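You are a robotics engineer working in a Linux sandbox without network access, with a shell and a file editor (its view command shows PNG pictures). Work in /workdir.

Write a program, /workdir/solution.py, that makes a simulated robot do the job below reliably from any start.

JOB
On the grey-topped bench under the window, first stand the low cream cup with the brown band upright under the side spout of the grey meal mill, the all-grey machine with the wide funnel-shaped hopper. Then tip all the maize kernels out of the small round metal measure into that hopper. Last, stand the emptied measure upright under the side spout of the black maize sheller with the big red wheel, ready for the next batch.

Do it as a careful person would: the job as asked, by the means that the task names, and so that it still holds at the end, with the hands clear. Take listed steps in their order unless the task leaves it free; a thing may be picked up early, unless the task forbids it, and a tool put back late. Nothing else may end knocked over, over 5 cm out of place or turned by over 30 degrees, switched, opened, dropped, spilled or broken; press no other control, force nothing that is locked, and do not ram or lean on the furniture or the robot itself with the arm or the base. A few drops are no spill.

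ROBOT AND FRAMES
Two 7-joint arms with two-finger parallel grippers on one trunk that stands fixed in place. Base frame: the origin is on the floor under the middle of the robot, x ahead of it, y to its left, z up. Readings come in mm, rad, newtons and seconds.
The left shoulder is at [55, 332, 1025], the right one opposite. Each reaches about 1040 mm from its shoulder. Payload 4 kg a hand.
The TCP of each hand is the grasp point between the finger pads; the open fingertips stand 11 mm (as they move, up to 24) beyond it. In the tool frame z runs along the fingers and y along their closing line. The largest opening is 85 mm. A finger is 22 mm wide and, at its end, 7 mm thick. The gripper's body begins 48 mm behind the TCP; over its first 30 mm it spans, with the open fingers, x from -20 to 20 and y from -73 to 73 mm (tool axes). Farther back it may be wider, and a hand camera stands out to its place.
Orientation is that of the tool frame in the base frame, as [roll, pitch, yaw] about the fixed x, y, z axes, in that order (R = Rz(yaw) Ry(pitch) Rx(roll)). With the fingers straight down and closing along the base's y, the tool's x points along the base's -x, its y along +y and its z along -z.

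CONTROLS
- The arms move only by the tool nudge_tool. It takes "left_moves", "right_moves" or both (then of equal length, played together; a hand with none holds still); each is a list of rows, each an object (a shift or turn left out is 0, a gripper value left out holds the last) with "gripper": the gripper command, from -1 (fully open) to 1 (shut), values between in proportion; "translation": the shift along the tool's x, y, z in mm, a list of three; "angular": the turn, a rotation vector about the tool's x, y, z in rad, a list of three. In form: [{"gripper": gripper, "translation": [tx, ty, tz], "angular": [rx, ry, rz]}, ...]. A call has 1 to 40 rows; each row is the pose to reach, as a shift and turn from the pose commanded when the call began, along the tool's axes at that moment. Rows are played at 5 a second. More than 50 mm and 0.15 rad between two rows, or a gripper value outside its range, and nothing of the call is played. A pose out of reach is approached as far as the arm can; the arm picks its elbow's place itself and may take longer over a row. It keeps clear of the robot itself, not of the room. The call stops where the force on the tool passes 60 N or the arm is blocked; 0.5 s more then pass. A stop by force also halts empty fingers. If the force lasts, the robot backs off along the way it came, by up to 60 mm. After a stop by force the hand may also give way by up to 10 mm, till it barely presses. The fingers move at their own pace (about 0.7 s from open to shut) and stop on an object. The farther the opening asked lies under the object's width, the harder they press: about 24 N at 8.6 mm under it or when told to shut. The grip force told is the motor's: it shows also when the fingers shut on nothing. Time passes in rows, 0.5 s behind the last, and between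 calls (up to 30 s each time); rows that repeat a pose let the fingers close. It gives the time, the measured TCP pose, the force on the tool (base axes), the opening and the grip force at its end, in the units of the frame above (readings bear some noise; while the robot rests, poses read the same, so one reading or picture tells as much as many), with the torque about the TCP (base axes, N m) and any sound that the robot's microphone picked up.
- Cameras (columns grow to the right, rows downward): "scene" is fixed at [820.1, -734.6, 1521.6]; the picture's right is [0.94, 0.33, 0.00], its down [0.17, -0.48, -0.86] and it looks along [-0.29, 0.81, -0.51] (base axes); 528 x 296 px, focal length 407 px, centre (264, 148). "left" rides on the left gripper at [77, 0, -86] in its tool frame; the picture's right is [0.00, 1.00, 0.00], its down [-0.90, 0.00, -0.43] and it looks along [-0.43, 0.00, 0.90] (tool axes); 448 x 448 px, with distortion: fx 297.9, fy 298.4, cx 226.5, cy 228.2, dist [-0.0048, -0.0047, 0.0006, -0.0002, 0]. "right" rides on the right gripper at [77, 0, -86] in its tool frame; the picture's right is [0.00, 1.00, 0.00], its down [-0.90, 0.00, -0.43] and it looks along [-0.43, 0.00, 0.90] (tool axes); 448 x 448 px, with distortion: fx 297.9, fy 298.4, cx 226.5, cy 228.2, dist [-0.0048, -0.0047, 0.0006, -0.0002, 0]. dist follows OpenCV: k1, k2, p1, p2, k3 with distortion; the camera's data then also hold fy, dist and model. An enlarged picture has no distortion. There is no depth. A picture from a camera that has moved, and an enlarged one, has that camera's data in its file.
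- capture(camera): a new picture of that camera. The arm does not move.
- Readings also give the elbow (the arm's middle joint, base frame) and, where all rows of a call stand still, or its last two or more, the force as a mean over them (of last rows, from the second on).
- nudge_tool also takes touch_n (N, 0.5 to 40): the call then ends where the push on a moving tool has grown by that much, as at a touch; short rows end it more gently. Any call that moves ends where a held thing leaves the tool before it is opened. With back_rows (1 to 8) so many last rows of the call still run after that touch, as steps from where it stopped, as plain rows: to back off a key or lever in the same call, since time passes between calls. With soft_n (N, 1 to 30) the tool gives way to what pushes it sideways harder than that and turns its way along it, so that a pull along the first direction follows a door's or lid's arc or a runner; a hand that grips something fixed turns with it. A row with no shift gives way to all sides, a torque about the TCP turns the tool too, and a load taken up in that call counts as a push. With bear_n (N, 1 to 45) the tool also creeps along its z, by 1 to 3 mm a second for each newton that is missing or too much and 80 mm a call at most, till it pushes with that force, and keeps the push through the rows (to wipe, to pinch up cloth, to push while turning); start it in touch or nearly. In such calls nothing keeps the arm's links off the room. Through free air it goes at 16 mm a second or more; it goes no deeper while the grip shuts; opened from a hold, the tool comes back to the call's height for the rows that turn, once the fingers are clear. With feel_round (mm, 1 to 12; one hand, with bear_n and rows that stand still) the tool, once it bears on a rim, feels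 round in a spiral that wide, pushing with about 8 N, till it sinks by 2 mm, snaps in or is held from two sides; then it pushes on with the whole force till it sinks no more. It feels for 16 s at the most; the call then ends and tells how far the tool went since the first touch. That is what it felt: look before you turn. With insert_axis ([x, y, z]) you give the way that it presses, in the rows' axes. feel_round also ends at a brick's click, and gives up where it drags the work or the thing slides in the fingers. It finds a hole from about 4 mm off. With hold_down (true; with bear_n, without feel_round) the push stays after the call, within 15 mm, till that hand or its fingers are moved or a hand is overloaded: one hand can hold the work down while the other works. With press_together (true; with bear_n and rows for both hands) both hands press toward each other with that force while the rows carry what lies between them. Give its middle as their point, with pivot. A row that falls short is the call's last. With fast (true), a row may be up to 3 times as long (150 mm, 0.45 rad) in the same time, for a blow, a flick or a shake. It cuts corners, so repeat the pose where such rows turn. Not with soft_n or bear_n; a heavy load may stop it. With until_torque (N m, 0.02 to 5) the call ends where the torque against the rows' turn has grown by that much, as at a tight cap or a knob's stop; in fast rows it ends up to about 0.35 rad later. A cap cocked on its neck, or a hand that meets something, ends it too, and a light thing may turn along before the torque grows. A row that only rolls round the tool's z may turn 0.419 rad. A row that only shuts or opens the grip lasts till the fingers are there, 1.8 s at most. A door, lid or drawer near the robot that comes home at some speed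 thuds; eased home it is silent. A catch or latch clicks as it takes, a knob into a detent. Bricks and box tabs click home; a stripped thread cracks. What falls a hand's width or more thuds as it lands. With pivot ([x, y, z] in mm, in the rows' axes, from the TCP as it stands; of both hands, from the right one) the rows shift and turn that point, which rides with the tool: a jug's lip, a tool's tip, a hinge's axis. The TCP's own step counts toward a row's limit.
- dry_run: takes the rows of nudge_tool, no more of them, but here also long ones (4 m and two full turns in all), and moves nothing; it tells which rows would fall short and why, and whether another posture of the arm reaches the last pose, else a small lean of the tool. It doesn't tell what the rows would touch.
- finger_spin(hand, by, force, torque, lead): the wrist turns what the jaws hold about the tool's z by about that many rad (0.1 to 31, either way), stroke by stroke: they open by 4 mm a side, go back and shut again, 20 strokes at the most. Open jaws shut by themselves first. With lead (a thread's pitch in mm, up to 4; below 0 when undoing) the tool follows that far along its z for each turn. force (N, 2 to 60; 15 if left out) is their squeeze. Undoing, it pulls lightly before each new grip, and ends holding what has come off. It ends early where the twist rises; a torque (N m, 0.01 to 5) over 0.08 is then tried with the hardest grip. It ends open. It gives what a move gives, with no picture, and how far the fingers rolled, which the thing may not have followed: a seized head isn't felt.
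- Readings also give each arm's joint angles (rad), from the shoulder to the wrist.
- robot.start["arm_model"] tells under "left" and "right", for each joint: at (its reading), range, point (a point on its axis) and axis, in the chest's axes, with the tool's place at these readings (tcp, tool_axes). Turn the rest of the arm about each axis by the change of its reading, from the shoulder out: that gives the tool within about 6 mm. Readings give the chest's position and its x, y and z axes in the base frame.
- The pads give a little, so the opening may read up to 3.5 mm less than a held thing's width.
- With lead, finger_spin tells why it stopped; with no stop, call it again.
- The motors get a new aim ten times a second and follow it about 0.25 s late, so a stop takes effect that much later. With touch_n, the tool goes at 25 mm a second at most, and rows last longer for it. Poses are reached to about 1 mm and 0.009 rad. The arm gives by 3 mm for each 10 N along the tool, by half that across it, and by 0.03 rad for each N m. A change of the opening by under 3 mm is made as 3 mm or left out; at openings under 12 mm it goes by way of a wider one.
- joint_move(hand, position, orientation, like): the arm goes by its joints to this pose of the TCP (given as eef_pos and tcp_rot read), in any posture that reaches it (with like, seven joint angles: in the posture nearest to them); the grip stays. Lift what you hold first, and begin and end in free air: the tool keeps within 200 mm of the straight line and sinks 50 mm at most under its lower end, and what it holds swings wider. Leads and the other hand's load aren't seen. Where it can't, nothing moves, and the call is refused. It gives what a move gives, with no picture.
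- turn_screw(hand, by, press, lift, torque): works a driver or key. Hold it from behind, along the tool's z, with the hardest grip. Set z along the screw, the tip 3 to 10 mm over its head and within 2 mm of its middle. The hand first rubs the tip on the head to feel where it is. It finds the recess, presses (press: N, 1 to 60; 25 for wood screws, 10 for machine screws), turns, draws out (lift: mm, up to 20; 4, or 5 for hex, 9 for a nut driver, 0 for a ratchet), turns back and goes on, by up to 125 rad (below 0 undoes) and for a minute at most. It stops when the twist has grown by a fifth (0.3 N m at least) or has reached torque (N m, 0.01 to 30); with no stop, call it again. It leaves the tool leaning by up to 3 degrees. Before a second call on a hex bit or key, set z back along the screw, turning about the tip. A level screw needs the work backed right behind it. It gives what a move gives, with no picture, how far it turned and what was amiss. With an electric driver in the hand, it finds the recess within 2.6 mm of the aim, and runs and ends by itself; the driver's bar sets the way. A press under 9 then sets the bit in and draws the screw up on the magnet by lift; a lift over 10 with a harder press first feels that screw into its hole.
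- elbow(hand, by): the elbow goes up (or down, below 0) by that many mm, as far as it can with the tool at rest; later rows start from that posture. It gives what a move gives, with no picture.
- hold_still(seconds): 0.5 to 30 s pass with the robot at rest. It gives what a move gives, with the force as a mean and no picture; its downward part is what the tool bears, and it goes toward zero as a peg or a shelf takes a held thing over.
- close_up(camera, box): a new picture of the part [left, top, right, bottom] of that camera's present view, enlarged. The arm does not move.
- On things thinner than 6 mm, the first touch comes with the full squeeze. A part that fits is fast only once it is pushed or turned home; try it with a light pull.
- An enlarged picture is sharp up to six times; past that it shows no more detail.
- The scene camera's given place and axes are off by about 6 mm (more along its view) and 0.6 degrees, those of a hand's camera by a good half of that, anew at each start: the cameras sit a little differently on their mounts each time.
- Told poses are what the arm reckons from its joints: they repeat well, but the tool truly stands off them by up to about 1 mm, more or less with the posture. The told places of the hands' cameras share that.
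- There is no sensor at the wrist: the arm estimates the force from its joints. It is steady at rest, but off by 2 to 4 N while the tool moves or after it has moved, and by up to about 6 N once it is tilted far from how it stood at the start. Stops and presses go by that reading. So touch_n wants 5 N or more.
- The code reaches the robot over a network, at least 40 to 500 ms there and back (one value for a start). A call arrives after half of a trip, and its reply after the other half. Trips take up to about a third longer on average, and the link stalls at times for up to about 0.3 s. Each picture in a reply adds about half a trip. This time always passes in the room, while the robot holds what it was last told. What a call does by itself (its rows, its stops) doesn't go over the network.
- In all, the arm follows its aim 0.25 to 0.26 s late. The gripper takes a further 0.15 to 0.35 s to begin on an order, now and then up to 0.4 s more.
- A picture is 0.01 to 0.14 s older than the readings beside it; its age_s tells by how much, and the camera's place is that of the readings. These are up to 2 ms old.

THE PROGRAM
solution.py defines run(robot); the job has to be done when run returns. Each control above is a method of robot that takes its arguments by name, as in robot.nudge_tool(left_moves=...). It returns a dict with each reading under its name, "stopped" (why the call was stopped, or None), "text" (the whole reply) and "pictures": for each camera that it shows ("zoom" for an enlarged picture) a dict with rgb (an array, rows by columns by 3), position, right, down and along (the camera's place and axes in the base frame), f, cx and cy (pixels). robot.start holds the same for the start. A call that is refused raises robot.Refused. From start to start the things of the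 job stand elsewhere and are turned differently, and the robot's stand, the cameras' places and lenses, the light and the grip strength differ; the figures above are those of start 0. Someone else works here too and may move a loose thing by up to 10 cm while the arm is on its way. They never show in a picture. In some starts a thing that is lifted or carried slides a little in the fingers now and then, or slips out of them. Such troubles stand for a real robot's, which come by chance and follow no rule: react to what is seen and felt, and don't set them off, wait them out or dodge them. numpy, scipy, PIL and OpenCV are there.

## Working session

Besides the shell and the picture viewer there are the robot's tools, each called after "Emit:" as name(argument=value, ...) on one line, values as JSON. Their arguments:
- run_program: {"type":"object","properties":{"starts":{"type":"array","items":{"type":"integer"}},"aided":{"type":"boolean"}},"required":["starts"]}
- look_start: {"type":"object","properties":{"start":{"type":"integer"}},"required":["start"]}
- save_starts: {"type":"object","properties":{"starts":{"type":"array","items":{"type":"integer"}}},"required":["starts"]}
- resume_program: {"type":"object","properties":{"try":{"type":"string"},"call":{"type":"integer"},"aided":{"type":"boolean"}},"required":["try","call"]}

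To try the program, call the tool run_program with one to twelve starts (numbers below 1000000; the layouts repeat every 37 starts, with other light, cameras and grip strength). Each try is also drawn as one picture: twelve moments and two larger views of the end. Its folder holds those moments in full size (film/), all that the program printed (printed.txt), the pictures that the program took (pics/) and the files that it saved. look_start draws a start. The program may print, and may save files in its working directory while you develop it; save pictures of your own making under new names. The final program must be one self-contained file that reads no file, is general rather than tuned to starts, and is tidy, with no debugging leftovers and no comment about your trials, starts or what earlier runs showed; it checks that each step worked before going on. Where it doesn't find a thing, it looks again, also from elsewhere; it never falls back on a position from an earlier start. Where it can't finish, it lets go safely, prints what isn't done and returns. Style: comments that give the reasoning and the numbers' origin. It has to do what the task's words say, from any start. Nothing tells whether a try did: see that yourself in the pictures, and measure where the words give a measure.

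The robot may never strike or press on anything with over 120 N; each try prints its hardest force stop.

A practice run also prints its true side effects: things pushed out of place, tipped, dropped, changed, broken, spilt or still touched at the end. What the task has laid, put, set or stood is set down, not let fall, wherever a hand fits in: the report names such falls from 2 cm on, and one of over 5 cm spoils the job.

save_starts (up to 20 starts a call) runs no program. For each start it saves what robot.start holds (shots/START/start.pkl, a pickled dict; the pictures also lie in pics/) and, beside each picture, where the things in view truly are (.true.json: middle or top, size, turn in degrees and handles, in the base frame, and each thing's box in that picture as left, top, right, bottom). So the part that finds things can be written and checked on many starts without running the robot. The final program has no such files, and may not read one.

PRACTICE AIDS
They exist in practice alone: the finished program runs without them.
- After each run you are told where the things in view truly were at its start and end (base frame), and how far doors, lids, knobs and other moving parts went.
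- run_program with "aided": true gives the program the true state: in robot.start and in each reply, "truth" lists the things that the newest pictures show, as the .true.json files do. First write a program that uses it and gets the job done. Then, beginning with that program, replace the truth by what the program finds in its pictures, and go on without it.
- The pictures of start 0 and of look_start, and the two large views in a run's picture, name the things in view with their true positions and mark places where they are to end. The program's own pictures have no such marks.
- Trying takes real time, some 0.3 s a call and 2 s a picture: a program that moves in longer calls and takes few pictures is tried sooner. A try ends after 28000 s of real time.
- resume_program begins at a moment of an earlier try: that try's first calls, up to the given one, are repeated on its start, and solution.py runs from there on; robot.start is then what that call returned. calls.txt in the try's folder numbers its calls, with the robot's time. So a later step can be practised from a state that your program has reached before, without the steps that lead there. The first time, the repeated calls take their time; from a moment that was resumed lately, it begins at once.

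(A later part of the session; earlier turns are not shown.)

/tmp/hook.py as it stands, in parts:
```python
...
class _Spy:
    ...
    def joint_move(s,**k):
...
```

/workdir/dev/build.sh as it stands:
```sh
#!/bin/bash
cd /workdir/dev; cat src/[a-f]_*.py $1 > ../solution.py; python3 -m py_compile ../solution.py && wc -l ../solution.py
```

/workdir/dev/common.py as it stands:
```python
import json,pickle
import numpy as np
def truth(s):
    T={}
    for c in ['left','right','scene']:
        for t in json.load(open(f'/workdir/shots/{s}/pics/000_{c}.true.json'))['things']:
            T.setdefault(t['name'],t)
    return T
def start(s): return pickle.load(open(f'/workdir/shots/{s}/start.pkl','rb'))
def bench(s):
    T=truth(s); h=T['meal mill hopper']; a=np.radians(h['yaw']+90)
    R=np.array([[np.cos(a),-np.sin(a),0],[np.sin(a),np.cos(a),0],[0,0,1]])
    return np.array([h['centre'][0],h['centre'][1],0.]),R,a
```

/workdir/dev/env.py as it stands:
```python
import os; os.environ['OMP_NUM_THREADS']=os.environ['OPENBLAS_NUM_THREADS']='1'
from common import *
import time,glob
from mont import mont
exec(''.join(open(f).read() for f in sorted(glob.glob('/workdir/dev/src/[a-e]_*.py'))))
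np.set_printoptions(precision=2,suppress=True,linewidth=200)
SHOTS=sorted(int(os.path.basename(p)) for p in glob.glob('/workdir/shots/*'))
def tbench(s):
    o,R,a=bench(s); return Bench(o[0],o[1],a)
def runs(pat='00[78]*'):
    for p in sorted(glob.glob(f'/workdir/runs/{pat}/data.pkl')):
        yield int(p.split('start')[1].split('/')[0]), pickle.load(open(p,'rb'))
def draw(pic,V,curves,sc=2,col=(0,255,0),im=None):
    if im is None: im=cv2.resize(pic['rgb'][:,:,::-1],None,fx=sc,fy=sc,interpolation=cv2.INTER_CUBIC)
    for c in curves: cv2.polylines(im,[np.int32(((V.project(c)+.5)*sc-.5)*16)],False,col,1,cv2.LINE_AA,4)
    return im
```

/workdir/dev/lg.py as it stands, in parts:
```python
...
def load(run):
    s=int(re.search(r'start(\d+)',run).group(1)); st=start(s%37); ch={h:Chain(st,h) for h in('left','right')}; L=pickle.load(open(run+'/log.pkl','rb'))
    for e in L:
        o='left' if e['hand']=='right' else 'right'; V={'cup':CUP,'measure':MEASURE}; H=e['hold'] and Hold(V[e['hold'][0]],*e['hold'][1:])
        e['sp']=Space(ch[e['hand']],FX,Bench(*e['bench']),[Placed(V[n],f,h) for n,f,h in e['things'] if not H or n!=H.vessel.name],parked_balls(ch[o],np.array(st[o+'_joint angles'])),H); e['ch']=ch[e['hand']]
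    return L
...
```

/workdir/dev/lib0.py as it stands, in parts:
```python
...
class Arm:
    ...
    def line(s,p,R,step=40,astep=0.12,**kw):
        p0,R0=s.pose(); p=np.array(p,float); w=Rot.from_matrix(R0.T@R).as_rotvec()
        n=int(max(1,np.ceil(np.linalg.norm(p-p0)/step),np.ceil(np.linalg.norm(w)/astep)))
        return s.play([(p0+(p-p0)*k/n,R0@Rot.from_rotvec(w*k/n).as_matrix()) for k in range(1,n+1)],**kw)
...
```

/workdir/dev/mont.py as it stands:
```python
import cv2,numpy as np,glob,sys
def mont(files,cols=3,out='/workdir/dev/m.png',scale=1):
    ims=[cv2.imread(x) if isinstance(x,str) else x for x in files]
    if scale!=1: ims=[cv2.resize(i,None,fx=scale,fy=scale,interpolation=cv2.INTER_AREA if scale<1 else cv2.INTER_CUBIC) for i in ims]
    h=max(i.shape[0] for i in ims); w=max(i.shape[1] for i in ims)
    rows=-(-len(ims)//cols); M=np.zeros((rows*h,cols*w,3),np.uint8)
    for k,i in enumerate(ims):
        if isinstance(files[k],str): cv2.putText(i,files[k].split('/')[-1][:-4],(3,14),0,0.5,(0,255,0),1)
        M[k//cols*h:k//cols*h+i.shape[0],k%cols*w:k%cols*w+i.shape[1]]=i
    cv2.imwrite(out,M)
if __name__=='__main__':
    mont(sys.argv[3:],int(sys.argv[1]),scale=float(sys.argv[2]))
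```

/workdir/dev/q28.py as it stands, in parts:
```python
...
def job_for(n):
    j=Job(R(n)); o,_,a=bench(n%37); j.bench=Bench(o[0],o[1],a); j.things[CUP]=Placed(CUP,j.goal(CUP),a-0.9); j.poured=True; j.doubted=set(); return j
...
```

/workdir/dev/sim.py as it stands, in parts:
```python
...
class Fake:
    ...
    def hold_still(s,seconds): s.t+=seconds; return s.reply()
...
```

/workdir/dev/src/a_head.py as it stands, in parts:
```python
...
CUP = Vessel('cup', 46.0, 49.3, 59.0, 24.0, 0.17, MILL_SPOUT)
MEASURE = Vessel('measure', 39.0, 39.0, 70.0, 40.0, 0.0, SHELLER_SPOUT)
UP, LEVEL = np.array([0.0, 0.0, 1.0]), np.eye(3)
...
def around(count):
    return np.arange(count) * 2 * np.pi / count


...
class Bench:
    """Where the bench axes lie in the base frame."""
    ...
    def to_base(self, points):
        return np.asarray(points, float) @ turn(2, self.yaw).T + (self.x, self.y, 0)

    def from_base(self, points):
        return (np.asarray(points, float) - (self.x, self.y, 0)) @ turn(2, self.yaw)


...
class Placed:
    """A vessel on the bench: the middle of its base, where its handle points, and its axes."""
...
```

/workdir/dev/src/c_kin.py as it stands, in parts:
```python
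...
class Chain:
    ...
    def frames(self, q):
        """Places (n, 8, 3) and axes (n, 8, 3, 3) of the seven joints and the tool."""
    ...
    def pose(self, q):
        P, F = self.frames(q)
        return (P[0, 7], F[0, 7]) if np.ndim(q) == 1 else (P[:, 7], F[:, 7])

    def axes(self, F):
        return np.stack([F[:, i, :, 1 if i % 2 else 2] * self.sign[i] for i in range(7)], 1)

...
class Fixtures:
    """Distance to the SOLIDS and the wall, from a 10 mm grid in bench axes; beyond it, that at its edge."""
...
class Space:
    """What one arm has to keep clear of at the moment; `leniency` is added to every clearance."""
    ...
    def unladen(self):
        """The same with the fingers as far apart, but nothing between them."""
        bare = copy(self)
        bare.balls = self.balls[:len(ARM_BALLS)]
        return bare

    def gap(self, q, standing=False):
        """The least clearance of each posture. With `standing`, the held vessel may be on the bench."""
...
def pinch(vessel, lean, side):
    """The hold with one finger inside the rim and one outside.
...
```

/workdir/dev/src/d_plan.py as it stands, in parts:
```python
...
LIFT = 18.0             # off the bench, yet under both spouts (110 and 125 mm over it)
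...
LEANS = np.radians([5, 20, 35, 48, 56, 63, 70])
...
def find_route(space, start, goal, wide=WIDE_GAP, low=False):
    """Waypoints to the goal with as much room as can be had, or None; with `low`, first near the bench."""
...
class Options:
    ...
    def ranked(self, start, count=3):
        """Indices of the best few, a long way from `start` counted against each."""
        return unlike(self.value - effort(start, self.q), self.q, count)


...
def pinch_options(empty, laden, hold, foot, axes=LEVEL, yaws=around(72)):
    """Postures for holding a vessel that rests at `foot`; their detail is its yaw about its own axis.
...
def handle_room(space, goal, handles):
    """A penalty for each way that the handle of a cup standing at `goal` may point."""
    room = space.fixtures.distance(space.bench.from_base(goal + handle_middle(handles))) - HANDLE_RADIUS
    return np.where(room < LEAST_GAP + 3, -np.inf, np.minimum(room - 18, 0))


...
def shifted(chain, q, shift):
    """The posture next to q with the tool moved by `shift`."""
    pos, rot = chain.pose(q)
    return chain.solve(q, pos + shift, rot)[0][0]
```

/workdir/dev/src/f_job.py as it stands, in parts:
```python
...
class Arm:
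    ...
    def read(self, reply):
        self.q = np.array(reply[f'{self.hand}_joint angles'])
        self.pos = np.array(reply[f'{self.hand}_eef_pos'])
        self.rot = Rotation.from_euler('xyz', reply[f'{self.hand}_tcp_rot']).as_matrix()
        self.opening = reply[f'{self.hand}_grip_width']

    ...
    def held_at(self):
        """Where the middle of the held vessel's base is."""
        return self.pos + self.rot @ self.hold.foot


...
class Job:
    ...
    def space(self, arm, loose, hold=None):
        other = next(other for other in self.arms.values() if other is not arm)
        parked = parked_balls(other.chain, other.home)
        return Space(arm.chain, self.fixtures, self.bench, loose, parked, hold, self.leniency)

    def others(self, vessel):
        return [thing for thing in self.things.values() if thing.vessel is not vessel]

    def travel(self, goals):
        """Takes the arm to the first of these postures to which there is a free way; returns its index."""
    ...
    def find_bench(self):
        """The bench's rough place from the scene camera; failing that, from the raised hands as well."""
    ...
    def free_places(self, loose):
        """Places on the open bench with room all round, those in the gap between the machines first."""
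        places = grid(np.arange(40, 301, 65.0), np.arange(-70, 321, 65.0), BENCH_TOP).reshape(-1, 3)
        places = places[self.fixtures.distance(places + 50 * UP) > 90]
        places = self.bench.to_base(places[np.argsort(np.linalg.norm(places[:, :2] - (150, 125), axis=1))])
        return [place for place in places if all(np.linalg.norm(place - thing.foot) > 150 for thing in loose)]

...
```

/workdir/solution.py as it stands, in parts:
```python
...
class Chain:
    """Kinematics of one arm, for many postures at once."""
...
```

```bash
cd /workdir/dev; cat > q30.py <<'E'
from lg import *
np.set_printoptions(precision=3,suppress=True,linewidth=200)
L=load(sys.argv[1])
for e in L:
    if float(sys.argv[2])<=e['t']<=float(sys.argv[3]):
        g=e['sp'].gap(np.linspace(e['q0'],e['q'],12)); b=Bench(*e['bench'])
        print(f"t{e['t']:.1f}-{e['t1']:.1f}",e['hand'][0],e['hold'] and e['hold'][0],'gap',g.min().round(),'tcp',b.from_base(e['ch'].pose(e['q'])[0]).round(),'\n  q0',e['q0'],'\n  q ',e['q'],'\n  q1',e['q1'],e.get('err',''))
E
python3 q30.py ../runs/033_start468 70 100; ls ../runs/031_start468 ../runs/032_start468; cat ../runs/031_start468/printed.txt ../runs/032_start468/printed.txt | cut -c1-1500
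```

```text
t71.2-72.6 l None gap 62.0 tcp [ 249.  239. 1028.] 
  q0 [ 0.194  0.876  0.431  0.651 -0.682  1.075  0.855] 
  q  [ 0.232  0.945  0.425  0.689 -0.677  0.906  0.782] 
  q1 [ 0.236  0.949  0.442  0.679 -0.688  0.918  0.78 ] 
t72.6-74.2 l None gap 64.0 tcp [273. 224. 981.] 
  q0 [ 0.236  0.949  0.442  0.679 -0.688  0.918  0.78 ] 
  q  [ 0.27   1.014  0.419  0.727 -0.672  0.737  0.71 ] 
  q1 [ 0.265  1.012  0.405  0.726 -0.663  0.737  0.709] 
t74.2-75.6 l None gap 61.0 tcp [290. 210. 940.] 
  q0 [ 0.265  1.012  0.405  0.726 -0.663  0.737  0.709] 
  q  [ 0.3    1.076  0.398  0.757 -0.653  0.586  0.642] 
  q1 [ 0.291  1.075  0.372  0.75  -0.611  0.585  0.62 ] 
t75.6-77.1 l None gap 22.0 tcp [301. 197. 898.] 
  q0 [ 0.291  1.075  0.372  0.75  -0.611  0.585  0.62 ] 
  q  [ 0.334  1.139  0.392  0.787 -0.643  0.436  0.574] 
  q1 [ 0.328  1.141  0.382  0.775 -0.627  0.447  0.564] 
t84.3-87.5 l cup gap 16.0 tcp [284. 163. 901.] 
  q0 [ 0.298  1.288  0.445  0.504 -0.599  0.555  0.443] 
  q  [ 0.158  1.125 -0.006  0.773 -0.551  0.485  0.955] 
  q1 [ 0.157  1.127 -0.01   0.764 -0.536  0.494  0.941] 
t87.5-89.5 l cup gap 22.0 tcp [207.  98. 899.] 
  q0 [ 0.157  1.127 -0.01   0.764 -0.536  0.494  0.941] 
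  q  [ 0.062  1.058 -0.303  0.982 -0.517  0.474  1.287] 
  q1 [ 0.07   1.056 -0.284  0.979 -0.531  0.48   1.283] 
t89.5-91.0 l cup gap 13.0 tcp [125.  48. 879.] 
  q0 [ 0.07   1.056 -0.284  0.979 -0.531  0.48   1.283] 
  q  [ 0.004  1.026 -0.49   1.213 -0.508  0.386  1.489] 
  q1 [ 0.012  1.023 -0.476  1.208 -0.513  0.394  1.485] 
t98.3-108.9 l None gap 19.0 tcp [  27.  134. 1036.] 
  q0 [-0.075  0.962 -0.539  1.319 -0.508  0.365  1.52 ] 
  q  [-0.048  0.591 -0.35   1.344 -0.415  0.787  1.507] 
  q1 [-0.059  0.593 -0.367  1.346 -0.407  0.784  1.499] 
../runs/031_start468:
calls.txt
film
film.png
pics
printed.txt
r.pkl
solution.py

../runs/032_start468:
calls.txt
film
film.png
pics
printed.txt
r.pkl
solution.py
time: 96.3
left_eef_pos: [965.0, 86.6, 905.3]
left_tcp_rot: [-2.791, -0.887, -0.241]
left_contact_force: [0.3, 7.0, -4.7]
left_torque: [-0.19, -0.46, -0.51]
left_grip_width: 6.8
left_finger_force: 27.4
left_joint angles: [0.538, 1.37, 0.876, 0.351, -0.283, 0.745, -0.459]
left_elbow: [418.9, 124.9, 1104.0]
right_eef_pos: [374.7, -335.1, 1128.8]
right_tcp_rot: [-3.141, 0.0, -3.14]
right_contact_force: [1.4, 0.4, 0.3]
right_torque: [-0.06, 0.25, 0.27]
right_grip_width: 85.2
right_finger_force: 0.0
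right_joint angles: [1.822, -0.485, 1.225, 1.62, 0.457, 1.684, 2.56]
right_elbow: [117.0, -512.1, 1399.8]
the left wrist leant on something, up to 43 N
chest position: [0.6, 0.3, 1024.9]
chest axes: [[1.0, -0.0001, -0.0005], [0.0001, 1.0, -0.0005], [0.0005, 0.0005, 1.0]]
stops so far: 1
stopped (left hand): the arm was blocked; the commanded pose is now the measured one
time: 83.8
left_eef_pos: [1000.3, 152.3, 879.5]
left_tcp_rot: [-2.852, -0.953, -0.15]
left_contact_force: [-2.0, -0.2, -4.8]
left_torque: [0.16, -0.37, -0.01]
left_grip_width: 7.2
left_finger_force: 27.5
left_joint angles: [0.44, 1.424, 0.878, 0.351, -0.318, 0.616, -0.478]
left_elbow: [439.9, 158.9, 1082.0]
right_eef_pos: [373.9, -335.1, 1129.0]
right_tcp_rot: [-3.141, 0.0, -3.14]
right_contact_force: [0.2, 1.2, 0.1]
right_torque: [-0.07, 0.15, 0.19]
right_grip_width: 85.2
right_finger_force: 0.0
right_joint angles: [1.822, -0.483, 1.225, 1.621, 0.456, 1.684, 2.56]
right_elbow: [117.0, -512.1, 1399.8]
left joints allow a turn about the tool's z of: [3.665, -2.618]
chest position: [0.3, -0.1, 1024.9]
chest axes: [[1.0, 0.0, -0.0001], [0.0, 1.0, 0.0], [0.0001, 0.0, 1.0]]
```

```bash
cd /workdir/dev; python3 q30.py ../runs/033_start468 160 182; ls ../runs/*/log.pkl | wc -l
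```

```text
t167.0-181.2 r cup gap 22.0 tcp [ 160.  -52. 1114.] 
  q0 [ 0.258  1.199  0.407  0.838 -1.529  1.004  1.506] 
  q  [ 0.18   0.861  0.51   0.813 -1.351  1.295  1.22 ] 
  q1 [ 0.18   0.89   0.461  0.834 -1.36   1.23   1.272] stopped (right hand): the held thing left the tool; the commanded pose is now the measured one
58
```

```bash
cd /workdir/dev; cat > q31.py <<'E'
from q28 import *
np.set_printoptions(precision=3,suppress=True,linewidth=200)
run='../runs/030_start468'; j=job_for(468)
print(sorted(glob.glob(run+'/pics/*.png'))[:14])
arm=j.arms['left']; arm.q=np.array([0.44, 1.424, 0.878, 0.351, -0.318, 0.616, -0.478]); arm.pos,arm.rot=arm.chain.pose(arm.q)
q1=np.array([0.538, 1.37, 0.876, 0.351, -0.283, 0.745, -0.459])
print('bench',j.bench, 'tcp',j.bench.from_base(arm.pos),j.bench.from_base(arm.chain.pose(q1)[0]))
best=min(((np.abs((arm.rot@pinch(CUP,l,s).axes)[2]-UP).max(),l,s) for l in LEANS for s in(1,-1)))
print(best); hold=pinch(CUP,*best[1:]); arm.hold=hold
print('cup at',j.bench.from_base(arm.held_at()))
ahead=arm.rot@hold.axes[:,0]; hold.handle=np.radians(81)+j.bench.yaw-np.arctan2(ahead[1],ahead[0])
j.things={MEASURE:Placed(MEASURE,j.bench.to_base((120,250,800)))}
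sp=j.space(arm,j.others(CUP),hold); em=j.space(arm,j.others(CUP))
print(sp.gap(np.array([arm.q,q1])))
for goal in j.free_places(j.others(CUP))[:4]:
  o=pinch_options(em,sp,hold,goal); o.value+=handle_room(em,goal,hold.handle+o.detail); b=o.ranked(arm.q)
  print('goal',j.bench.from_base(goal),o.q[b])
  for k in range(3):
    w=find_route(sp,arm.q,shifted(arm.chain,o.q[b[0]],LIFT*UP),low=True)
    if w: print('   dq',w[0]-arm.q,len(w),sp.gap(np.linspace(arm.q,w[0],12)).min().round(), j.bench.from_base(arm.chain.pose(w[0])[0]))
print('seen',q1-arm.q)
E
python3 q31.py
```

```text
['../runs/030_start468/pics/000_left.png', '../runs/030_start468/pics/000_right.png', '../runs/030_start468/pics/000_scene.png', '../runs/030_start468/pics/001_scene.png', '../runs/030_start468/pics/010_left.png', '../runs/030_start468/pics/020_left.png', '../runs/030_start468/pics/035_left.png', '../runs/030_start468/pics/039_left.png', '../runs/030_start468/pics/049_left.png', '../runs/030_start468/pics/056_left.png', '../runs/030_start468/pics/069_left.png', '../runs/030_start468/pics/073_left.png', '../runs/030_start468/pics/079_left.png', '../runs/030_start468/pics/092_left.png']
bench Bench(x=np.float64(650.0), y=np.float64(-50.0), yaw=np.float64(0.0)) tcp [349.869 203.131 879.278] [314.511 136.261 906.907]
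(np.float64(0.005388333765577292), np.float64(0.9773843811168246), -1)
cup at [350.536 247.553 817.738]
[  5.999 -11.818]
goal [170.  60. 800.] []Traceback (most recent call last):
  File "/workdir/dev/q31.py", line 19, in <module>
    w=find_route(sp,arm.q,shifted(arm.chain,o.q[b[0]],LIFT*UP),low=True)
                                                ~^^^
IndexError: list index out of range
```

```bash
cd /workdir/dev; python3 - <<'E'
s=open('q31.py').read()
s=s.replace("j.free_places(j.others(CUP))[:4]","[j.goal(CUP)]+j.free_places(j.others(CUP))[:10]").replace("  for k in range(3):","  for k in range(2*bool(b)):")
s=s.replace("print(sp.gap(np.array([arm.q,q1])))","print(sp.gap(np.array([arm.q,q1])),sp.unladen().gap(np.linspace(arm.q,q1,6)))")
open('q31.py','w').write(s)
E
python3 q31.py | tail -n +5; python3 mont.py 2 1 ../runs/030_start468/pics/035_left.png ../runs/030_start468/pics/039_left.png ../runs/030_start468/pics/049_left.png ../runs/030_start468/pics/056_left.png; sed -n 20,60p ../runs/030_start468/calls.txt | tr '\n' ';'
```

```text
[  5.999 -11.818] [ 46.846  35.203  22.292   9.807  -1.474 -11.818]
goal [   0. -118.  800.] [[ 1.217  0.989  0.523  1.521 -0.796 -0.189  0.355]
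 [ 1.434  1.15   0.979  1.529  0.907 -0.213 -1.634]
 [ 0.919  0.939 -0.001  1.507 -1.101 -0.475  0.958]]
   dq [ 0.335 -0.38  -0.01   0.035 -0.085  0.281  0.276] 6 6.0 [ 201.354  -52.197 1137.472]
   dq [ 0.435 -0.415  0.089  0.392 -0.337  0.04   0.542] 5 6.0 [ 199.235  -33.09  1090.878]
goal [170.  60. 800.] []
goal [235. 125. 800.] [[ 0.319  1.026 -0.004  1.281  0.453 -0.166 -0.192]
 [ 0.57   1.066  0.498  1.294  0.971 -0.377 -1.053]
 [ 0.762  1.204  0.954  1.304  0.97  -0.625 -1.409]]
   dq [-0.101 -0.306 -0.684  0.621  0.572 -0.526  0.204] 3 4.0 [295.962 182.454 884.177]
   dq [-0.095 -0.324 -0.687  0.661  0.573 -0.55   0.213] 2 5.0 [288.064 177.347 885.266]
goal [235.  60. 800.] [[ 0.707  1.233  0.942  1.183  1.033 -0.818 -1.347]
 [ 0.532  1.109  0.49   1.173  1.226 -0.57  -1.161]
 [ 0.307  1.073  0.001  1.16   1.422 -0.306 -1.003]]
   dq [ 0.131 -0.303 -0.279  0.662  0.695 -0.279 -0.442] 3 6.0 [265.451 246.94  904.356]
   dq [ 0.174 -0.302 -0.213  0.697  0.614 -0.282 -0.422] 3 6.0 [255.719 248.124 904.356]
goal [170.  -5. 800.] [[ 0.404  1.365  0.897  0.669  1.243 -1.452 -1.18 ]
 [ 0.404  1.365  0.897  0.671 -1.899  1.452  1.963]
 [-2.728 -1.476 -1.816  0.622  0.842 -1.598 -1.272]]
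   dq [ 0.073 -0.326 -0.342  0.691  0.695 -0.376 -0.335] 4 6.0 [274.279 252.271 904.356]
   dq [ 0.179 -0.287 -0.161  0.692  0.455 -0.303 -0.286] 4 6.0 [260.496 251.394 904.356]
goal [300. 125. 800.] [[ 0.324  1.163 -0.003  0.94   0.079  0.051  0.127]
 [ 0.652  1.289  0.919  0.964 -1.833  0.464  1.293]
 [ 0.652  1.289  0.92   0.962  1.313 -0.464 -1.854]]
   dq [-0.068 -0.181 -0.506  0.326  0.235 -0.325  0.354] 2 5.0 [337.327 186.444 890.192]
   dq [-0.068 -0.181 -0.506  0.326  0.235 -0.325  0.354] 2 5.0 [337.327 186.444 890.192]
goal [235.  -5. 800.] [[ 0.381  1.265  0.459  0.749  1.566 -0.949 -1.306]
 [ 0.381  1.265  0.458  0.752 -1.576  0.949  1.839]
 [ 0.24   1.247 -0.001  0.739 -1.147  0.772  1.79 ]]
   dq [ 0.095 -0.31  -0.313  0.663  0.682 -0.328 -0.37 ] 4 6.0 [273.464 249.192 904.356]
   dq [ 0.019 -0.235 -0.386  0.442  0.686 -0.189 -0.338] 4 6.0 [305.971 251.302 904.356]
goal [300.  60. 800.] [[ 0.162  1.261 -0.466  0.807  0.197  0.177  0.522]
 [ 0.311  1.214 -0.003  0.82  -1.027  0.264  1.371]
 [ 0.553  1.327  0.908  0.812  1.226 -0.747 -1.609]]
   dq [-0.123 -0.168 -0.694  0.227  0.271 -0.283  0.528] 3 5.0 [342.456 148.352 903.257]
   dq [-0.145 -0.154 -0.688  0.189  0.321 -0.256  0.461] 3 4.0 [351.283 172.746 904.356]
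goal [300. 190. 800.] [[ 0.514  1.188  0.467  0.954 -0.282  0.108 -0.016]
 [ 0.661  1.288  0.917  0.965 -1.412  0.294  0.753]
 [ 0.334  1.163 -0.003  0.94   1.285  0.24  -1.224]]
   dq [ 0.074 -0.262 -0.409  0.6    0.04  -0.48   0.466] 1 6.0 [287.405 147.132 879.356]
   dq [ 0.074 -0.262 -0.409  0.6    0.04  -0.48   0.466] 1 6.0 [287.405 147.132 879.356]
goal [170. -70. 800.] []
goal [300.  -5. 800.] [[ 0.231  1.35  -0.452  0.568 -0.2    0.386  0.986]
 [ 0.333  1.314 -0.002  0.58  -0.884  0.46   1.28 ]
 [ 0.444  1.325  0.449  0.593 -1.399  0.591  1.398]]
   dq [-0.145 -0.17  -0.641  0.236  0.074 -0.287  0.696] 3 4.0 [347.778 171.205 903.175]
   dq [-0.104 -0.162 -0.587  0.219  0.036 -0.271  0.679] 3 6.0 [344.009 148.729 904.356]
seen [ 0.098 -0.054 -0.002  0.     0.035  0.129  0.019]
20 46.7 s joint_move;21 48.1 s joint_move;22 49.3 s joint_move;23 50.5 s joint_move;24 52.5 s joint_move;25 53.9 s joint_move;26 55.2 s joint_move;27 55.5 s capture;28 58.6 s joint_move;29 60.1 s nudge_tool;30 60.4 s capture;31 66.3 s nudge_tool;32 67.8 s joint_move;33 70.0 s joint_move;34 71.5 s joint_move;35 73.1 s joint_move;36 74.4 s joint_move;37 75.8 s joint_move;38 76.0 s capture;39 77.2 s nudge_tool;40 81.0 s nudge_tool;41 82.6 s nudge_tool;42 83.8 s nudge_tool;43 84.3 s capture;44 96.3 s joint_move;45 97.3 s nudge_tool;46 106.8 s joint_move;47 108.6 s joint_move;48 111.4 s joint_move;49 113.2 s joint_move;50 114.8 s joint_move;51 116.4 s joint_move;52 119.0 s joint_move;53 119.3 s capture;54 120.6 s nudge_tool;55 121.6 s joint_move;56 121.9 s capture;57 123.1 s nudge_tool;58 125.7 s nudge_tool;59 127.3 s nudge_tool;60 129.1 s nudge_tool;
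```

View /workdir/dev/m.png

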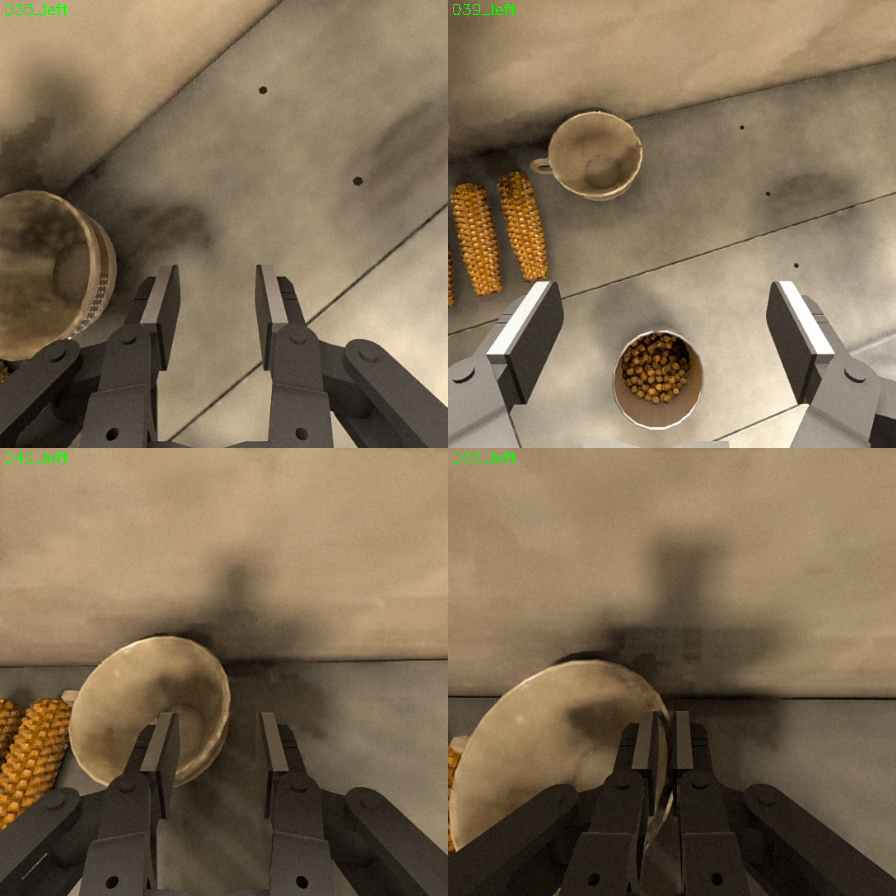

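```bash
cd /workdir/dev; cat > q32.py <<'E'
from lg import *
import glob
np.set_printoptions(precision=2,suppress=True,linewidth=200)
for f in sorted(glob.glob('../runs/*/log.pkl')):
    try: L=load(f[:-8])
    except Exception as x: continue
    for e in L:
        if 'err' in e and np.abs(e['q1']-e['q0']).max()>.02:
            s=np.linspace(0,1,201); line=e['q0']+s[:,None]*(e['q']-e['q0']); P,F=e['ch'].frames(line); p,_=e['ch'].frames(e['q1'])
            d=np.linalg.norm(P[:,[5,7]]-p[0,[5,7]],axis=-1); k=d.sum(1).argmin()
            cart=P[0,7]+s[:,None]*(P[-1,7]-P[0,7]); dc=np.linalg.norm(cart-p[0,7],axis=1).min()
            print(f[8:-8],f"frac {s[k]:.2f} len {np.linalg.norm(P[-1,7]-P[0,7]):.0f} off wrist/tcp {d[k]} vec {p[0,5]-P[k,5]} offcart {dc:.0f} dq {e['q1']-line[k]}",e['err'][20:50])
E
python3 q32.py
```

```text
015_start20 frac 1.00 len 253 off wrist/tcp [0.49 0.36] vec [ 0.32 -0.16  0.34] offcart 0 dq [-0.16 -0.11 -0.59 -0.01  0.52  0.09 -0.19]  posture than the planned one
015_start24 frac 0.83 len 83 off wrist/tcp [1.71 2.28] vec [ 0.5  -1.08  1.23] offcart 7 dq [-0.01  0.   -0.02  0.    0.01 -0.01  0.01] ped out of the fingers
019_start236 frac 0.57 len 343 off wrist/tcp [13.28  8.01] vec [1.31 8.95 9.72] offcart 31 dq [ 0.02 -0.05  0.06  0.   -0.   -0.03  0.  ] : the held thing left the tool
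019_start241 frac 0.23 len 312 off wrist/tcp [2.93 5.65] vec [-1.37 -1.75 -1.91] offcart 20 dq [-0.02 -0.01 -0.06  0.01  0.04 -0.03 -0.  ] : the held thing left the tool
020_start257 frac 1.00 len 74 off wrist/tcp [2.16 0.97] vec [-0.96  1.48 -1.24] offcart 1 dq [ 0.   -0.   -0.01  0.01  0.01 -0.01 -0.01]  the held thing left the tool;
021_start4 frac 0.60 len 64 off wrist/tcp [2.98 1.44] vec [ 1.13 -1.92  1.98] offcart 3 dq [-0.01 -0.01 -0.02 -0.01  0.01  0.01  0.01] : the held thing left the tool
021_start4 frac 0.60 len 26 off wrist/tcp [2.32 0.59] vec [ 1.55  1.72 -0.19] offcart 1 dq [-0.    0.   -0.03 -0.01  0.03  0.01 -0.02] : the held thing left the tool
024_start346 frac 0.84 len 322 off wrist/tcp [1.67 0.44] vec [0.67 0.8  1.3 ] offcart 11 dq [-0.   -0.    0.   -0.   -0.    0.01  0.  ]  the held thing left the tool;
025_start390 frac 0.60 len 194 off wrist/tcp [8.01 1.58] vec [-1.29  7.9  -0.11] offcart 15 dq [ 0.02 -0.03  0.06 -0.02  0.02  0.03 -0.02] : the held thing left the tool
025_start399 frac 0.28 len 99 off wrist/tcp [6.18 3.34] vec [-2.93  0.06  5.44] offcart 2 dq [-0.01 -0.02 -0.03  0.    0.09  0.   -0.02]  the force on the tool passed 
033_start468 frac 0.89 len 252 off wrist/tcp [2.87 3.14] vec [-2.1  -0.14 -1.95] offcart 8 dq [-0.01 -0.01 -0.04  0.02  0.01 -0.03  0.02] : the held thing left the tool
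```

```bash
cd /workdir/dev; cat > q33.py <<'E'
from lg import *
import glob
n=0; rows=[]
for f in sorted(glob.glob('../runs/02[4-9]*/log.pkl')+glob.glob('../runs/03*/log.pkl')):
    try: L=load(f[:-8])
    except Exception as x: continue
    for e in L:
        if 'err' in e and np.abs(e['q1']-e['q0']).max()<.02: continue
        line=np.linspace(e['q0'],e['q'],30); p=e['ch'].pose(line)[0]; away=np.minimum(np.linalg.norm(p-p[0],axis=1),np.linalg.norm(p-p[-1],axis=1))
        g=e['sp'].gap(line); n+=1
        k=(g-away*.12).argmin(); rows.append((g[k]-away[k]*.12,f[8:-8],e['t'],g[0],g[k],g[-1],away[k],np.linalg.norm(p[-1]-p[0]),e['hold'] and e['hold'][0]))
rows.sort(); print(n)
for r in rows[:25]: print(*[round(x) if isinstance(x,float) else x for x in r])
E
python3 q33.py
```

```text
2609
-111 025_start399 71 -70 -101 -61 79 161 None
-71 025_start399 70 15 -71 -71 0 156 None
-62 025_start399 73 -62 -62 -14 0 99 None
-48 025_start399 74 -48 -48 52 0 494 None
-47 029_start424 317 -37 -44 -33 19 48 None
-40 029_start424 322 -10 -40 -40 0 63 None
-33 029_start424 320 -33 -33 -11 0 43 None
-15 029_start424 305 -4 -14 -10 5 23 None
-9 029_start424 334 -9 -9 87 0 293 None
-4 029_start424 304 16 -4 -4 0 32 None
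0 024_start340 103 0 0 13 0 32 cup
1 025_start390 117 5 10 36 76 156 cup
1 025_start394 101 20 7 6 52 106 None
3 024_start346 203 20 18 36 126 266 None
3 024_start353 105 9 10 26 57 140 cup
3 029_start424 301 19 7 16 27 56 None
4 025_start376 77 64 15 16 97 245 cup
5 024_start340 101 10 8 11 26 53 cup
5 024_start343 109 66 17 21 103 206 cup
5 024_start340 104 5 5 24 0 33 cup
5 024_start340 106 9 7 13 18 38 cup
6 024_start340 80 11 7 9 12 29 None
6 025_start394 72 22 6 6 0 76 cup
7 025_start371 101 26 12 24 42 103 cup
7 025_start382 84 14 12 39 38 142 None
```

```bash
cd /workdir/dev; cat > q34.py <<'E'
exec(open('q31.py').read().split("for goal in")[0].replace("print(","(lambda *a:0)("))
goal=j.goal(CUP); o=pinch_options(em,sp,hold,goal); o.value+=handle_room(em,goal,hold.handle+o.detail); b=o.ranked(arm.q)
for k in range(10):
    w=find_route(sp,arm.q,shifted(arm.chain,o.q[b[0]],LIFT*UP),low=True)
    line=np.linspace(arm.q,w[0],12)
    full=np.concatenate([np.linspace(a,c,12) for a,c in zip([arm.q]+w,w)])
    print('dq',w[0]-arm.q,len(w),sp.unladen().gap(line).round().astype(int),'all',sp.unladen().gap(full).min().round())
E
python3 q34.py
```

```text
dq [ 0.335 -0.38  -0.01   0.035 -0.085  0.281  0.276] 6 [47 29 16 12 20 32 47 54 57 50 54 67] all 10.0
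dq [ 0.435 -0.415  0.089  0.392 -0.337  0.04   0.542] 5 [47 30 16  9 10 19 27 34 37 35 23 23] all 9.0
dq [ 0.382 -0.34   0.174  0.147 -0.117  0.272  0.127] 6 [47 29 15  7  9 21 30 43 48 47 38 40] all 7.0
dq [ 0.495 -0.528  0.084  0.613  0.07   0.03   0.138] 5 [47 31 20 15 21 34 44 54 58 49 41 41] all 10.0
dq [ 0.464 -0.462  0.047  0.474 -0.017  0.047  0.222] 7 [47 30 16  9 12 22 32 39 43 35 23 23] all 9.0
dq [ 0.457 -0.485  0.087  0.498  0.026  0.087  0.154] 5 [47 31 19 15 20 32 42 53 58 51 43 43] all 10.0
dq [ 0.15  -0.2   -0.022  0.114 -0.083  0.052  0.21 ] 6 [47 41 34 29 25 22 21 21 23 27 32 38] all 10.0
dq [ 0.364 -0.375  0.051  0.258  0.014  0.176  0.112] 6 [47 32 19 12 12 21 30 42 48 54 45 39] all 10.0
dq [ 0.553 -0.526  0.126  0.575  0.041  0.083  0.142] 5 [47 27 13  9 18 29 42 46 39 30 33 45] all 9.0
dq [ 0.458 -0.54  -0.05   0.538 -0.105 -0.027  0.462] 6 [47 31 20 16 23 33 44 47 45 31 28 37] all 10.0
```

```bash
cd /workdir/dev; cp ../solution.py final_v5.py; cat > src/x_line.py <<'E'

def run(robot):
    np.set_printoptions(precision=3,suppress=True,linewidth=200)
    ch=Chain(robot.start,'left'); q0=np.array(robot.start['left_joint angles'])
    def go(q):
        pos,rot=ch.pose(q); r=robot.joint_move(hand='left',position=pos.tolist(),like=q.tolist(),orientation=Rotation.from_matrix(rot).as_euler('xyz').tolist())
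        print(np.array(r['left_joint angles'])-q0,r['stopped'] and r['stopped'][:50],[l for l in r['text'].split('\n') if 'leant' in l])
    dq=np.array([0.382,-0.34,0.174,0.147,-0.117,0.272,0.127])
    for f in (.15,.3,.45,1,.45,.3,.15,0,1): go(q0+f*dq)
E
./build.sh src/x_line.py
```

```text
1728 ../solution.py
```

Emit:
resume_program(try="030_start468", call=43)

```text
start 468: the program ran to its end; ended at 97 s after 9 calls; force stops 0; side effects: feed cup is still touched; picture: runs/034_start468/film.png
truly, at the start (base frame, mm): cider cup middle [963.0, 153.0, 829.0], turned 83.0 degrees; meal mill cup spot top [650.0, -168.0, 800.0], turned -90.0 degrees; maize measure middle [769.0, 202.0, 835.0], turned 8.0 degrees; meal mill hopper middle [650.0, -50.0, 1029.0], turned -90.0 degrees; sheller cup spot top [650.0, 200.0, 800.0], turned -90.0 degrees; sheller crank middle [588.0, 340.0, 945.0], turned to -0.0 degrees (shut 0.0, open 360.0); sausage filler crank middle [528.0, -350.0, 862.0], turned to 0.0 degrees (shut 0.0, open 360.0); meal mill crank middle [545.0, -50.0, 875.0], turned to 0.0 degrees (shut 0.0, open 360.0)
truly, at the end (base frame, mm): cider cup middle [958.0, 157.0, 836.0], turned 80.0 degrees; meal mill cup spot top [650.0, -168.0, 800.0], turned -90.0 degrees; maize measure middle [769.0, 202.0, 835.0], turned 8.0 degrees; meal mill hopper middle [650.0, -50.0, 1029.0], turned -90.0 degrees; sheller cup spot top [650.0, 200.0, 800.0], turned -90.0 degrees; maize cob middle [957.0, 300.0, 817.0], turned -90.0 degrees; maize cob middle [957.0, 350.0, 817.0], turned -90.0 degrees; maize cob middle [957.0, 400.0, 817.0], turned -90.0 degrees; sausage filler crank middle [528.0, -350.0, 862.0], turned to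 0.0 degrees (shut 0.0, open 360.0); meal mill crank middle [545.0, -50.0, 875.0], turned to 0.0 degrees (shut 0.0, open 360.0); sheller crank middle [588.0, 340.0, 945.0], turned to -0.0 degrees (shut 0.0, open 360.0)
truly, parts that move: sheller crank turns from 0 (shut) to 360 (open) degrees: -0 at the start, -0 to -0 on the way, -0 at the end; sausage filler crank turns from 0 (shut) to 360 (open) degrees: 0 at the start, 0 to 0 on the way, 0 at the end; meal mill crank turns from 0 (shut) to 360 (open) degrees: 0 at the start, 0 to 0 on the way, 0 at the end
[ 0.045 -0.059  0.     0.     0.016  0.054  0.012] None []
[ 0.106 -0.096  0.057  0.021 -0.04   0.103  0.033] None []
[ 0.162 -0.153  0.056  0.049 -0.024  0.138  0.043] None []
[ 0.378 -0.351  0.14   0.141 -0.078  0.274  0.117] None []
[ 0.174 -0.145  0.108  0.063 -0.085  0.124  0.063] None []
[ 0.123 -0.082  0.101  0.042 -0.087  0.084  0.043] None []
[ 0.064 -0.031  0.037  0.028 -0.024  0.03   0.012] None []
[-0.002  0.028  0.031 -0.028 -0.026  0.018 -0.007] None []
[ 0.117 -0.031  0.021  0.064  0.011  0.114  0.031] stopped (left hand): the arm was blocked (hand on  ['the left wrist leant on something, up to 52 N']
```

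```bash
cd /workdir/dev; cat > src/x_line.py <<'E'

def run(robot):
    np.set_printoptions(precision=3,suppress=True,linewidth=200)
    ch=Chain(robot.start,'left'); q0=np.array(robot.start['left_joint angles'])
    sp=Space(ch,Fixtures(),Bench(650,-50,0),[],np.array([[0,-900,0,1.]]))
    def go(q):
        pos,rot=ch.pose(q); return robot.joint_move(hand='left',position=pos.tolist(),like=q.tolist(),orientation=Rotation.from_matrix(rot).as_euler('xyz').tolist())
    base=np.array([0.382,-0.34,0.174,0.147,-0.117,0.272,0.127]); now=q0
    for lift,f in ((-.34,.33),(-.34,.5),(-.34,.7),(-.34,1),(-.38,1),(-.42,1),(-.47,1),(-.53,1),(-.6,1)):
        dq=base.copy(); dq[1]=lift; line=np.linspace(now,q0+f*dq,40); g=sp.gap(line); P=ch.frames(line)[0]
        r=go(q0+f*dq); q=np.array(r['left_joint angles']); p=ch.frames(q)[0][0]; d=np.linalg.norm(P[:,5]-p[5],axis=1)
        print(lift,f,'gap %.0f at %.0f of %.0f'%(g.min(),np.linalg.norm(P[g.argmin(),5]-P[0,5]),np.linalg.norm(P[-1,5]-P[0,5])),'end gap %.0f off %.0f'%(sp.gap(q)[0],d.min()),bool(r['stopped']),[l[-10:] for l in r['text'].split('\n') if 'leant' in l], q-q0 if r['stopped'] else '')
        back=[0] if r['stopped'] else [x for x in (.7,.5,.35,.2,.1,0) if x<f]
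        for x in back: r=go(q0+x*dq)
        now=np.array(r['left_joint angles'])
E
./build.sh src/x_line.py
```

```text
1734 ../solution.py
```

Emit:
resume_program(try="030_start468", call=43)

```text
start 468: the program ran to its end; ended at 113 s after 18 calls; force stops 3, the hardest at 60 N; side effects: feed cup is still touched; picture: runs/035_start468/film.png
truly, at the start (base frame, mm): cider cup middle [963.0, 153.0, 829.0], turned 83.0 degrees; meal mill cup spot top [650.0, -168.0, 800.0], turned -90.0 degrees; maize measure middle [769.0, 202.0, 835.0], turned 8.0 degrees; meal mill hopper middle [650.0, -50.0, 1029.0], turned -90.0 degrees; sheller cup spot top [650.0, 200.0, 800.0], turned -90.0 degrees; sheller crank middle [588.0, 340.0, 945.0], turned to -0.0 degrees (shut 0.0, open 360.0); sausage filler crank middle [528.0, -350.0, 862.0], turned to 0.0 degrees (shut 0.0, open 360.0); meal mill crank middle [545.0, -50.0, 875.0], turned to 0.0 degrees (shut 0.0, open 360.0)
truly, at the end (base frame, mm): cider cup middle [951.0, 109.0, 886.0], turned 71.0 degrees; meal mill cup spot top [650.0, -168.0, 800.0], turned -90.0 degrees; maize measure middle [769.0, 202.0, 835.0], turned 8.0 degrees; meal mill hopper middle [650.0, -50.0, 1029.0], turned -90.0 degrees; sheller cup spot top [650.0, 200.0, 800.0], turned -90.0 degrees; maize cob middle [957.0, 300.0, 817.0], turned -90.0 degrees; sausage filler crank middle [528.0, -350.0, 862.0], turned to 0.0 degrees (shut 0.0, open 360.0); maize cob middle [957.0, 350.0, 817.0], turned -90.0 degrees; maize cob middle [957.0, 400.0, 817.0], turned -90.0 degrees; meal mill crank middle [545.0, -50.0, 875.0], turned to 0.0 degrees (shut 0.0, open 360.0)
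truly, parts that move: sheller crank turns from 0 (shut) to 360 (open) degrees: -0 at the start, -0 to -0 on the way, -0 at the end; sausage filler crank turns from 0 (shut) to 360 (open) degrees: 0 at the start, 0 to 0 on the way, 0 at the end; meal mill crank turns from 0 (shut) to 360 (open) degrees: 0 at the start, 0 to 0 on the way, 0 at the end
-0.34 0.33 gap 6 at 95 of 106 end gap -12 off 28 True ['up to 29 N'] [ 0.104 -0.049 -0.007  0.042  0.037  0.067  0.012]
-0.34 0.5 gap 6 at 94 of 158 end gap -12 off 28 True ['up to 23 N'] [ 0.103 -0.052 -0.009  0.035  0.058  0.098  0.014]
-0.34 0.7 gap 5 at 91 of 218 end gap -11 off 24 True ['up to 33 N'] [ 0.106 -0.054  0.007  0.043  0.025  0.093  0.026]
-0.34 1 gap 6 at 90 of 308 end gap -11 off 23 True ['up to 44 N'] [ 0.111 -0.059  0.031  0.042  0.006  0.138  0.038]
-0.38 1 gap 10 at 87 of 327 end gap -11 off 24 True ['up to 92 N'] [ 0.15  -0.077  0.106  0.132 -0.078  0.149  0.087]
-0.42 1 gap 15 at 84 of 348 end gap -11 off 29 True ['up to 89 N'] [ 0.113 -0.077 -0.023  0.066  0.054  0.091  0.026]
-0.47 1 gap 19 at 80 of 370 end gap -8 off 28 True ['up to 51 N'] [ 0.099 -0.07  -0.028  0.038  0.06   0.074  0.01 ]
-0.53 1 gap 26 at 65 of 403 end gap -6 off 35 True ['up to 52 N'] [ 0.099 -0.063 -0.005  0.043  0.02   0.079  0.036]
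-0.6 1 gap 29 at 60 of 443 end gap -7 off 57 True ['up to 33 N'] [ 0.183 -0.132  0.019  0.106  0.02   0.124  0.022]
```

```bash
cd /workdir/dev; cp final_v5.py ../solution.py; cat > q35.py <<'E'
from lg import *
import glob
rows=[]
def moment(ch,q):
    P,F=ch.frames(q); ax=ch.axes(F)[:,1]
    pts=[(1.16,(P[:,1]+P[:,2])/2),(1.16,(P[:,2]+P[:,3])/2),(.93,(P[:,3]+P[:,4])/2),(.68,(P[:,4]+P[:,5])/2),(.68,(P[:,5]+P[:,6])/2),(.5,P[:,6]),(1.1,P[:,7]-F[:,7,:,2]*100)]
    return sum(m*9.81e-3*(np.cross(p-P[:,1],-UP)*ax).sum(1) for m,p in pts)
if __name__=='__main__':
  for f in sorted(glob.glob('../runs/*/log.pkl')):
    try: L=load(f[:-8])
    except Exception as x: continue
    for a,e in zip(L,L[1:]):
        if 'err' in e or 'err' in a or abs(a['t1']-e['t'])>1e-6: continue
        dq=e['q']-e['q0']; m=moment(e['ch'],np.linspace(e['q0'],e['q'],5)); mm=m.mean()
        lift=-dq[1]*np.sign(mm); err=e['ch'].pose(e['q1'])[0]-e['ch'].pose(e['q'])[0]
        rows.append((abs(mm),lift,np.abs(dq).max(),e['t1']-e['t'],err[2],abs(m[-1])))
  R=np.array(rows); np.save('r35.npy',R); print(len(R))
  ch=Chain(start(468%37),'left'); print('468',moment(ch,np.array([[0.44,1.424,0.878,0.351,-0.318,0.616,-0.478]])))
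  for lo,hi in((0,15),(15,20),(20,24),(24,27),(27,29),(29,31),(31,40)):
    for nm,k in (('lift',(R[:,1]>.2)&(R[:,1]>.7*R[:,2])),('sink',(R[:,1]<-.2)&(-R[:,1]>.7*R[:,2])),('flat',(abs(R[:,1])<.3*R[:,2])&(R[:,2]>.2))):
        k=k&(R[:,0]>=lo)&(R[:,0]<hi)
        if k.any(): ex=R[k,3]-R[k,2]/.32; print(lo,hi,nm,k.sum(),'extra s',np.percentile(ex,[10,50,90]).round(2),'z err',np.percentile(R[k,4],[0,50,100]).round(1))
E
python3 q35.py
```

```text
5041
468 [32.45]
0 15 lift 31 extra s [0.59 0.75 1.14] z err [-0.9  0.   1.1]
0 15 sink 43 extra s [0.62 0.8  1.44] z err [-1.2 -0.2  0.6]
0 15 flat 629 extra s [0.52 0.71 0.95] z err [-1.1  0.   1.8]
15 20 lift 39 extra s [0.57 0.74 1.17] z err [-0.9  0.2  0.8]
15 20 sink 16 extra s [0.6  0.76 0.95] z err [-1.2 -0.2  0.7]
15 20 flat 382 extra s [0.6  0.75 1.09] z err [-2.  -0.   1.5]
20 24 lift 16 extra s [0.44 0.82 1.38] z err [-0.8  0.   1.1]
20 24 sink 1 extra s [1.08 1.08 1.08] z err [0.2 0.2 0.2]
20 24 flat 362 extra s [0.63 0.79 1.07] z err [-2.   0.   1.6]
24 27 lift 9 extra s [0.66 0.81 1.45] z err [-0.9  0.3  1.5]
24 27 flat 207 extra s [0.62 0.76 0.96] z err [-1.8 -0.1  1.3]
27 29 lift 9 extra s [0.67 1.49 2.1 ] z err [-0.9 -0.4  0.9]
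27 29 sink 1 extra s [1.82 1.82 1.82] z err [0. 0. 0.]
27 29 flat 75 extra s [0.65 0.78 1.07] z err [-1.8 -0.1  1.2]
29 31 flat 31 extra s [0.63 0.72 1.17] z err [-1.   0.1  1.8]
31 40 flat 12 extra s [0.69 0.8  0.96] z err [-2.4  0.4  1.1]
```

```bash
cd /workdir/dev; cat > src/x_line.py <<'E'

def moment(ch,q):
    P,F=ch.frames(q); ax=ch.axes(F)[:,1]
    pts=[(1.16,(P[:,1]+P[:,2])/2),(1.16,(P[:,2]+P[:,3])/2),(.93,(P[:,3]+P[:,4])/2),(.68,(P[:,4]+P[:,5])/2),(.68,(P[:,5]+P[:,6])/2),(.5,P[:,6]),(1.1,P[:,7]-F[:,7,:,2]*100)]
    return sum(m*9.81e-3*(np.cross(p-P[:,1],-UP)*ax).sum(1) for m,p in pts)
def run(robot):
    np.set_printoptions(precision=2,suppress=True,linewidth=200)
    job=Job(robot); job.find_bench(); arm=job.arm; ch=arm.chain
    def go(q):
        pos,rot=ch.pose(q); r=robot.joint_move(hand='left',position=pos.tolist(),like=q.tolist(),orientation=Rotation.from_matrix(rot).as_euler('xyz').tolist()); arm.read(r); return r
    q1=max(around(24)-np.pi,key=lambda a:ch.pose(np.array([a,1,0,.5,0,.5,0]))[0][1])
    job.travel([np.array([q1,.6,0,1.3,0,.8,0])])
    for q2,q4,q6 in ((.6,1.3,.8),(.8,1.1,.8),(.95,.9,.8),(1.05,.75,.8),(1.15,.6,.8),(1.25,.5,.7),(1.35,.4,.6),(1.45,.35,.3)):
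        a=np.array([q1,q2,0,q4,0,q6,0]); b=a.copy(); b[1]-=.3
        arm.go(a); t0=robot.hold_still(seconds=.5)['time']; r=go(b); t1=r['time']; print(moment(ch,np.array([a,b])),'lift %.2f'%(t1-t0),end=' ')
        arm.go(a); t0=robot.hold_still(seconds=.5)['time']; b=a.copy(); b[0]+=.3; r=go(b); print('swing %.2f'%(r['time']-t0),'reach %.0f'%np.linalg.norm((ch.frames(a)[0][0,5]-ch.shoulder)[:2]))
E
./build.sh src/x_line.py
```

```text
1735 ../solution.py
```

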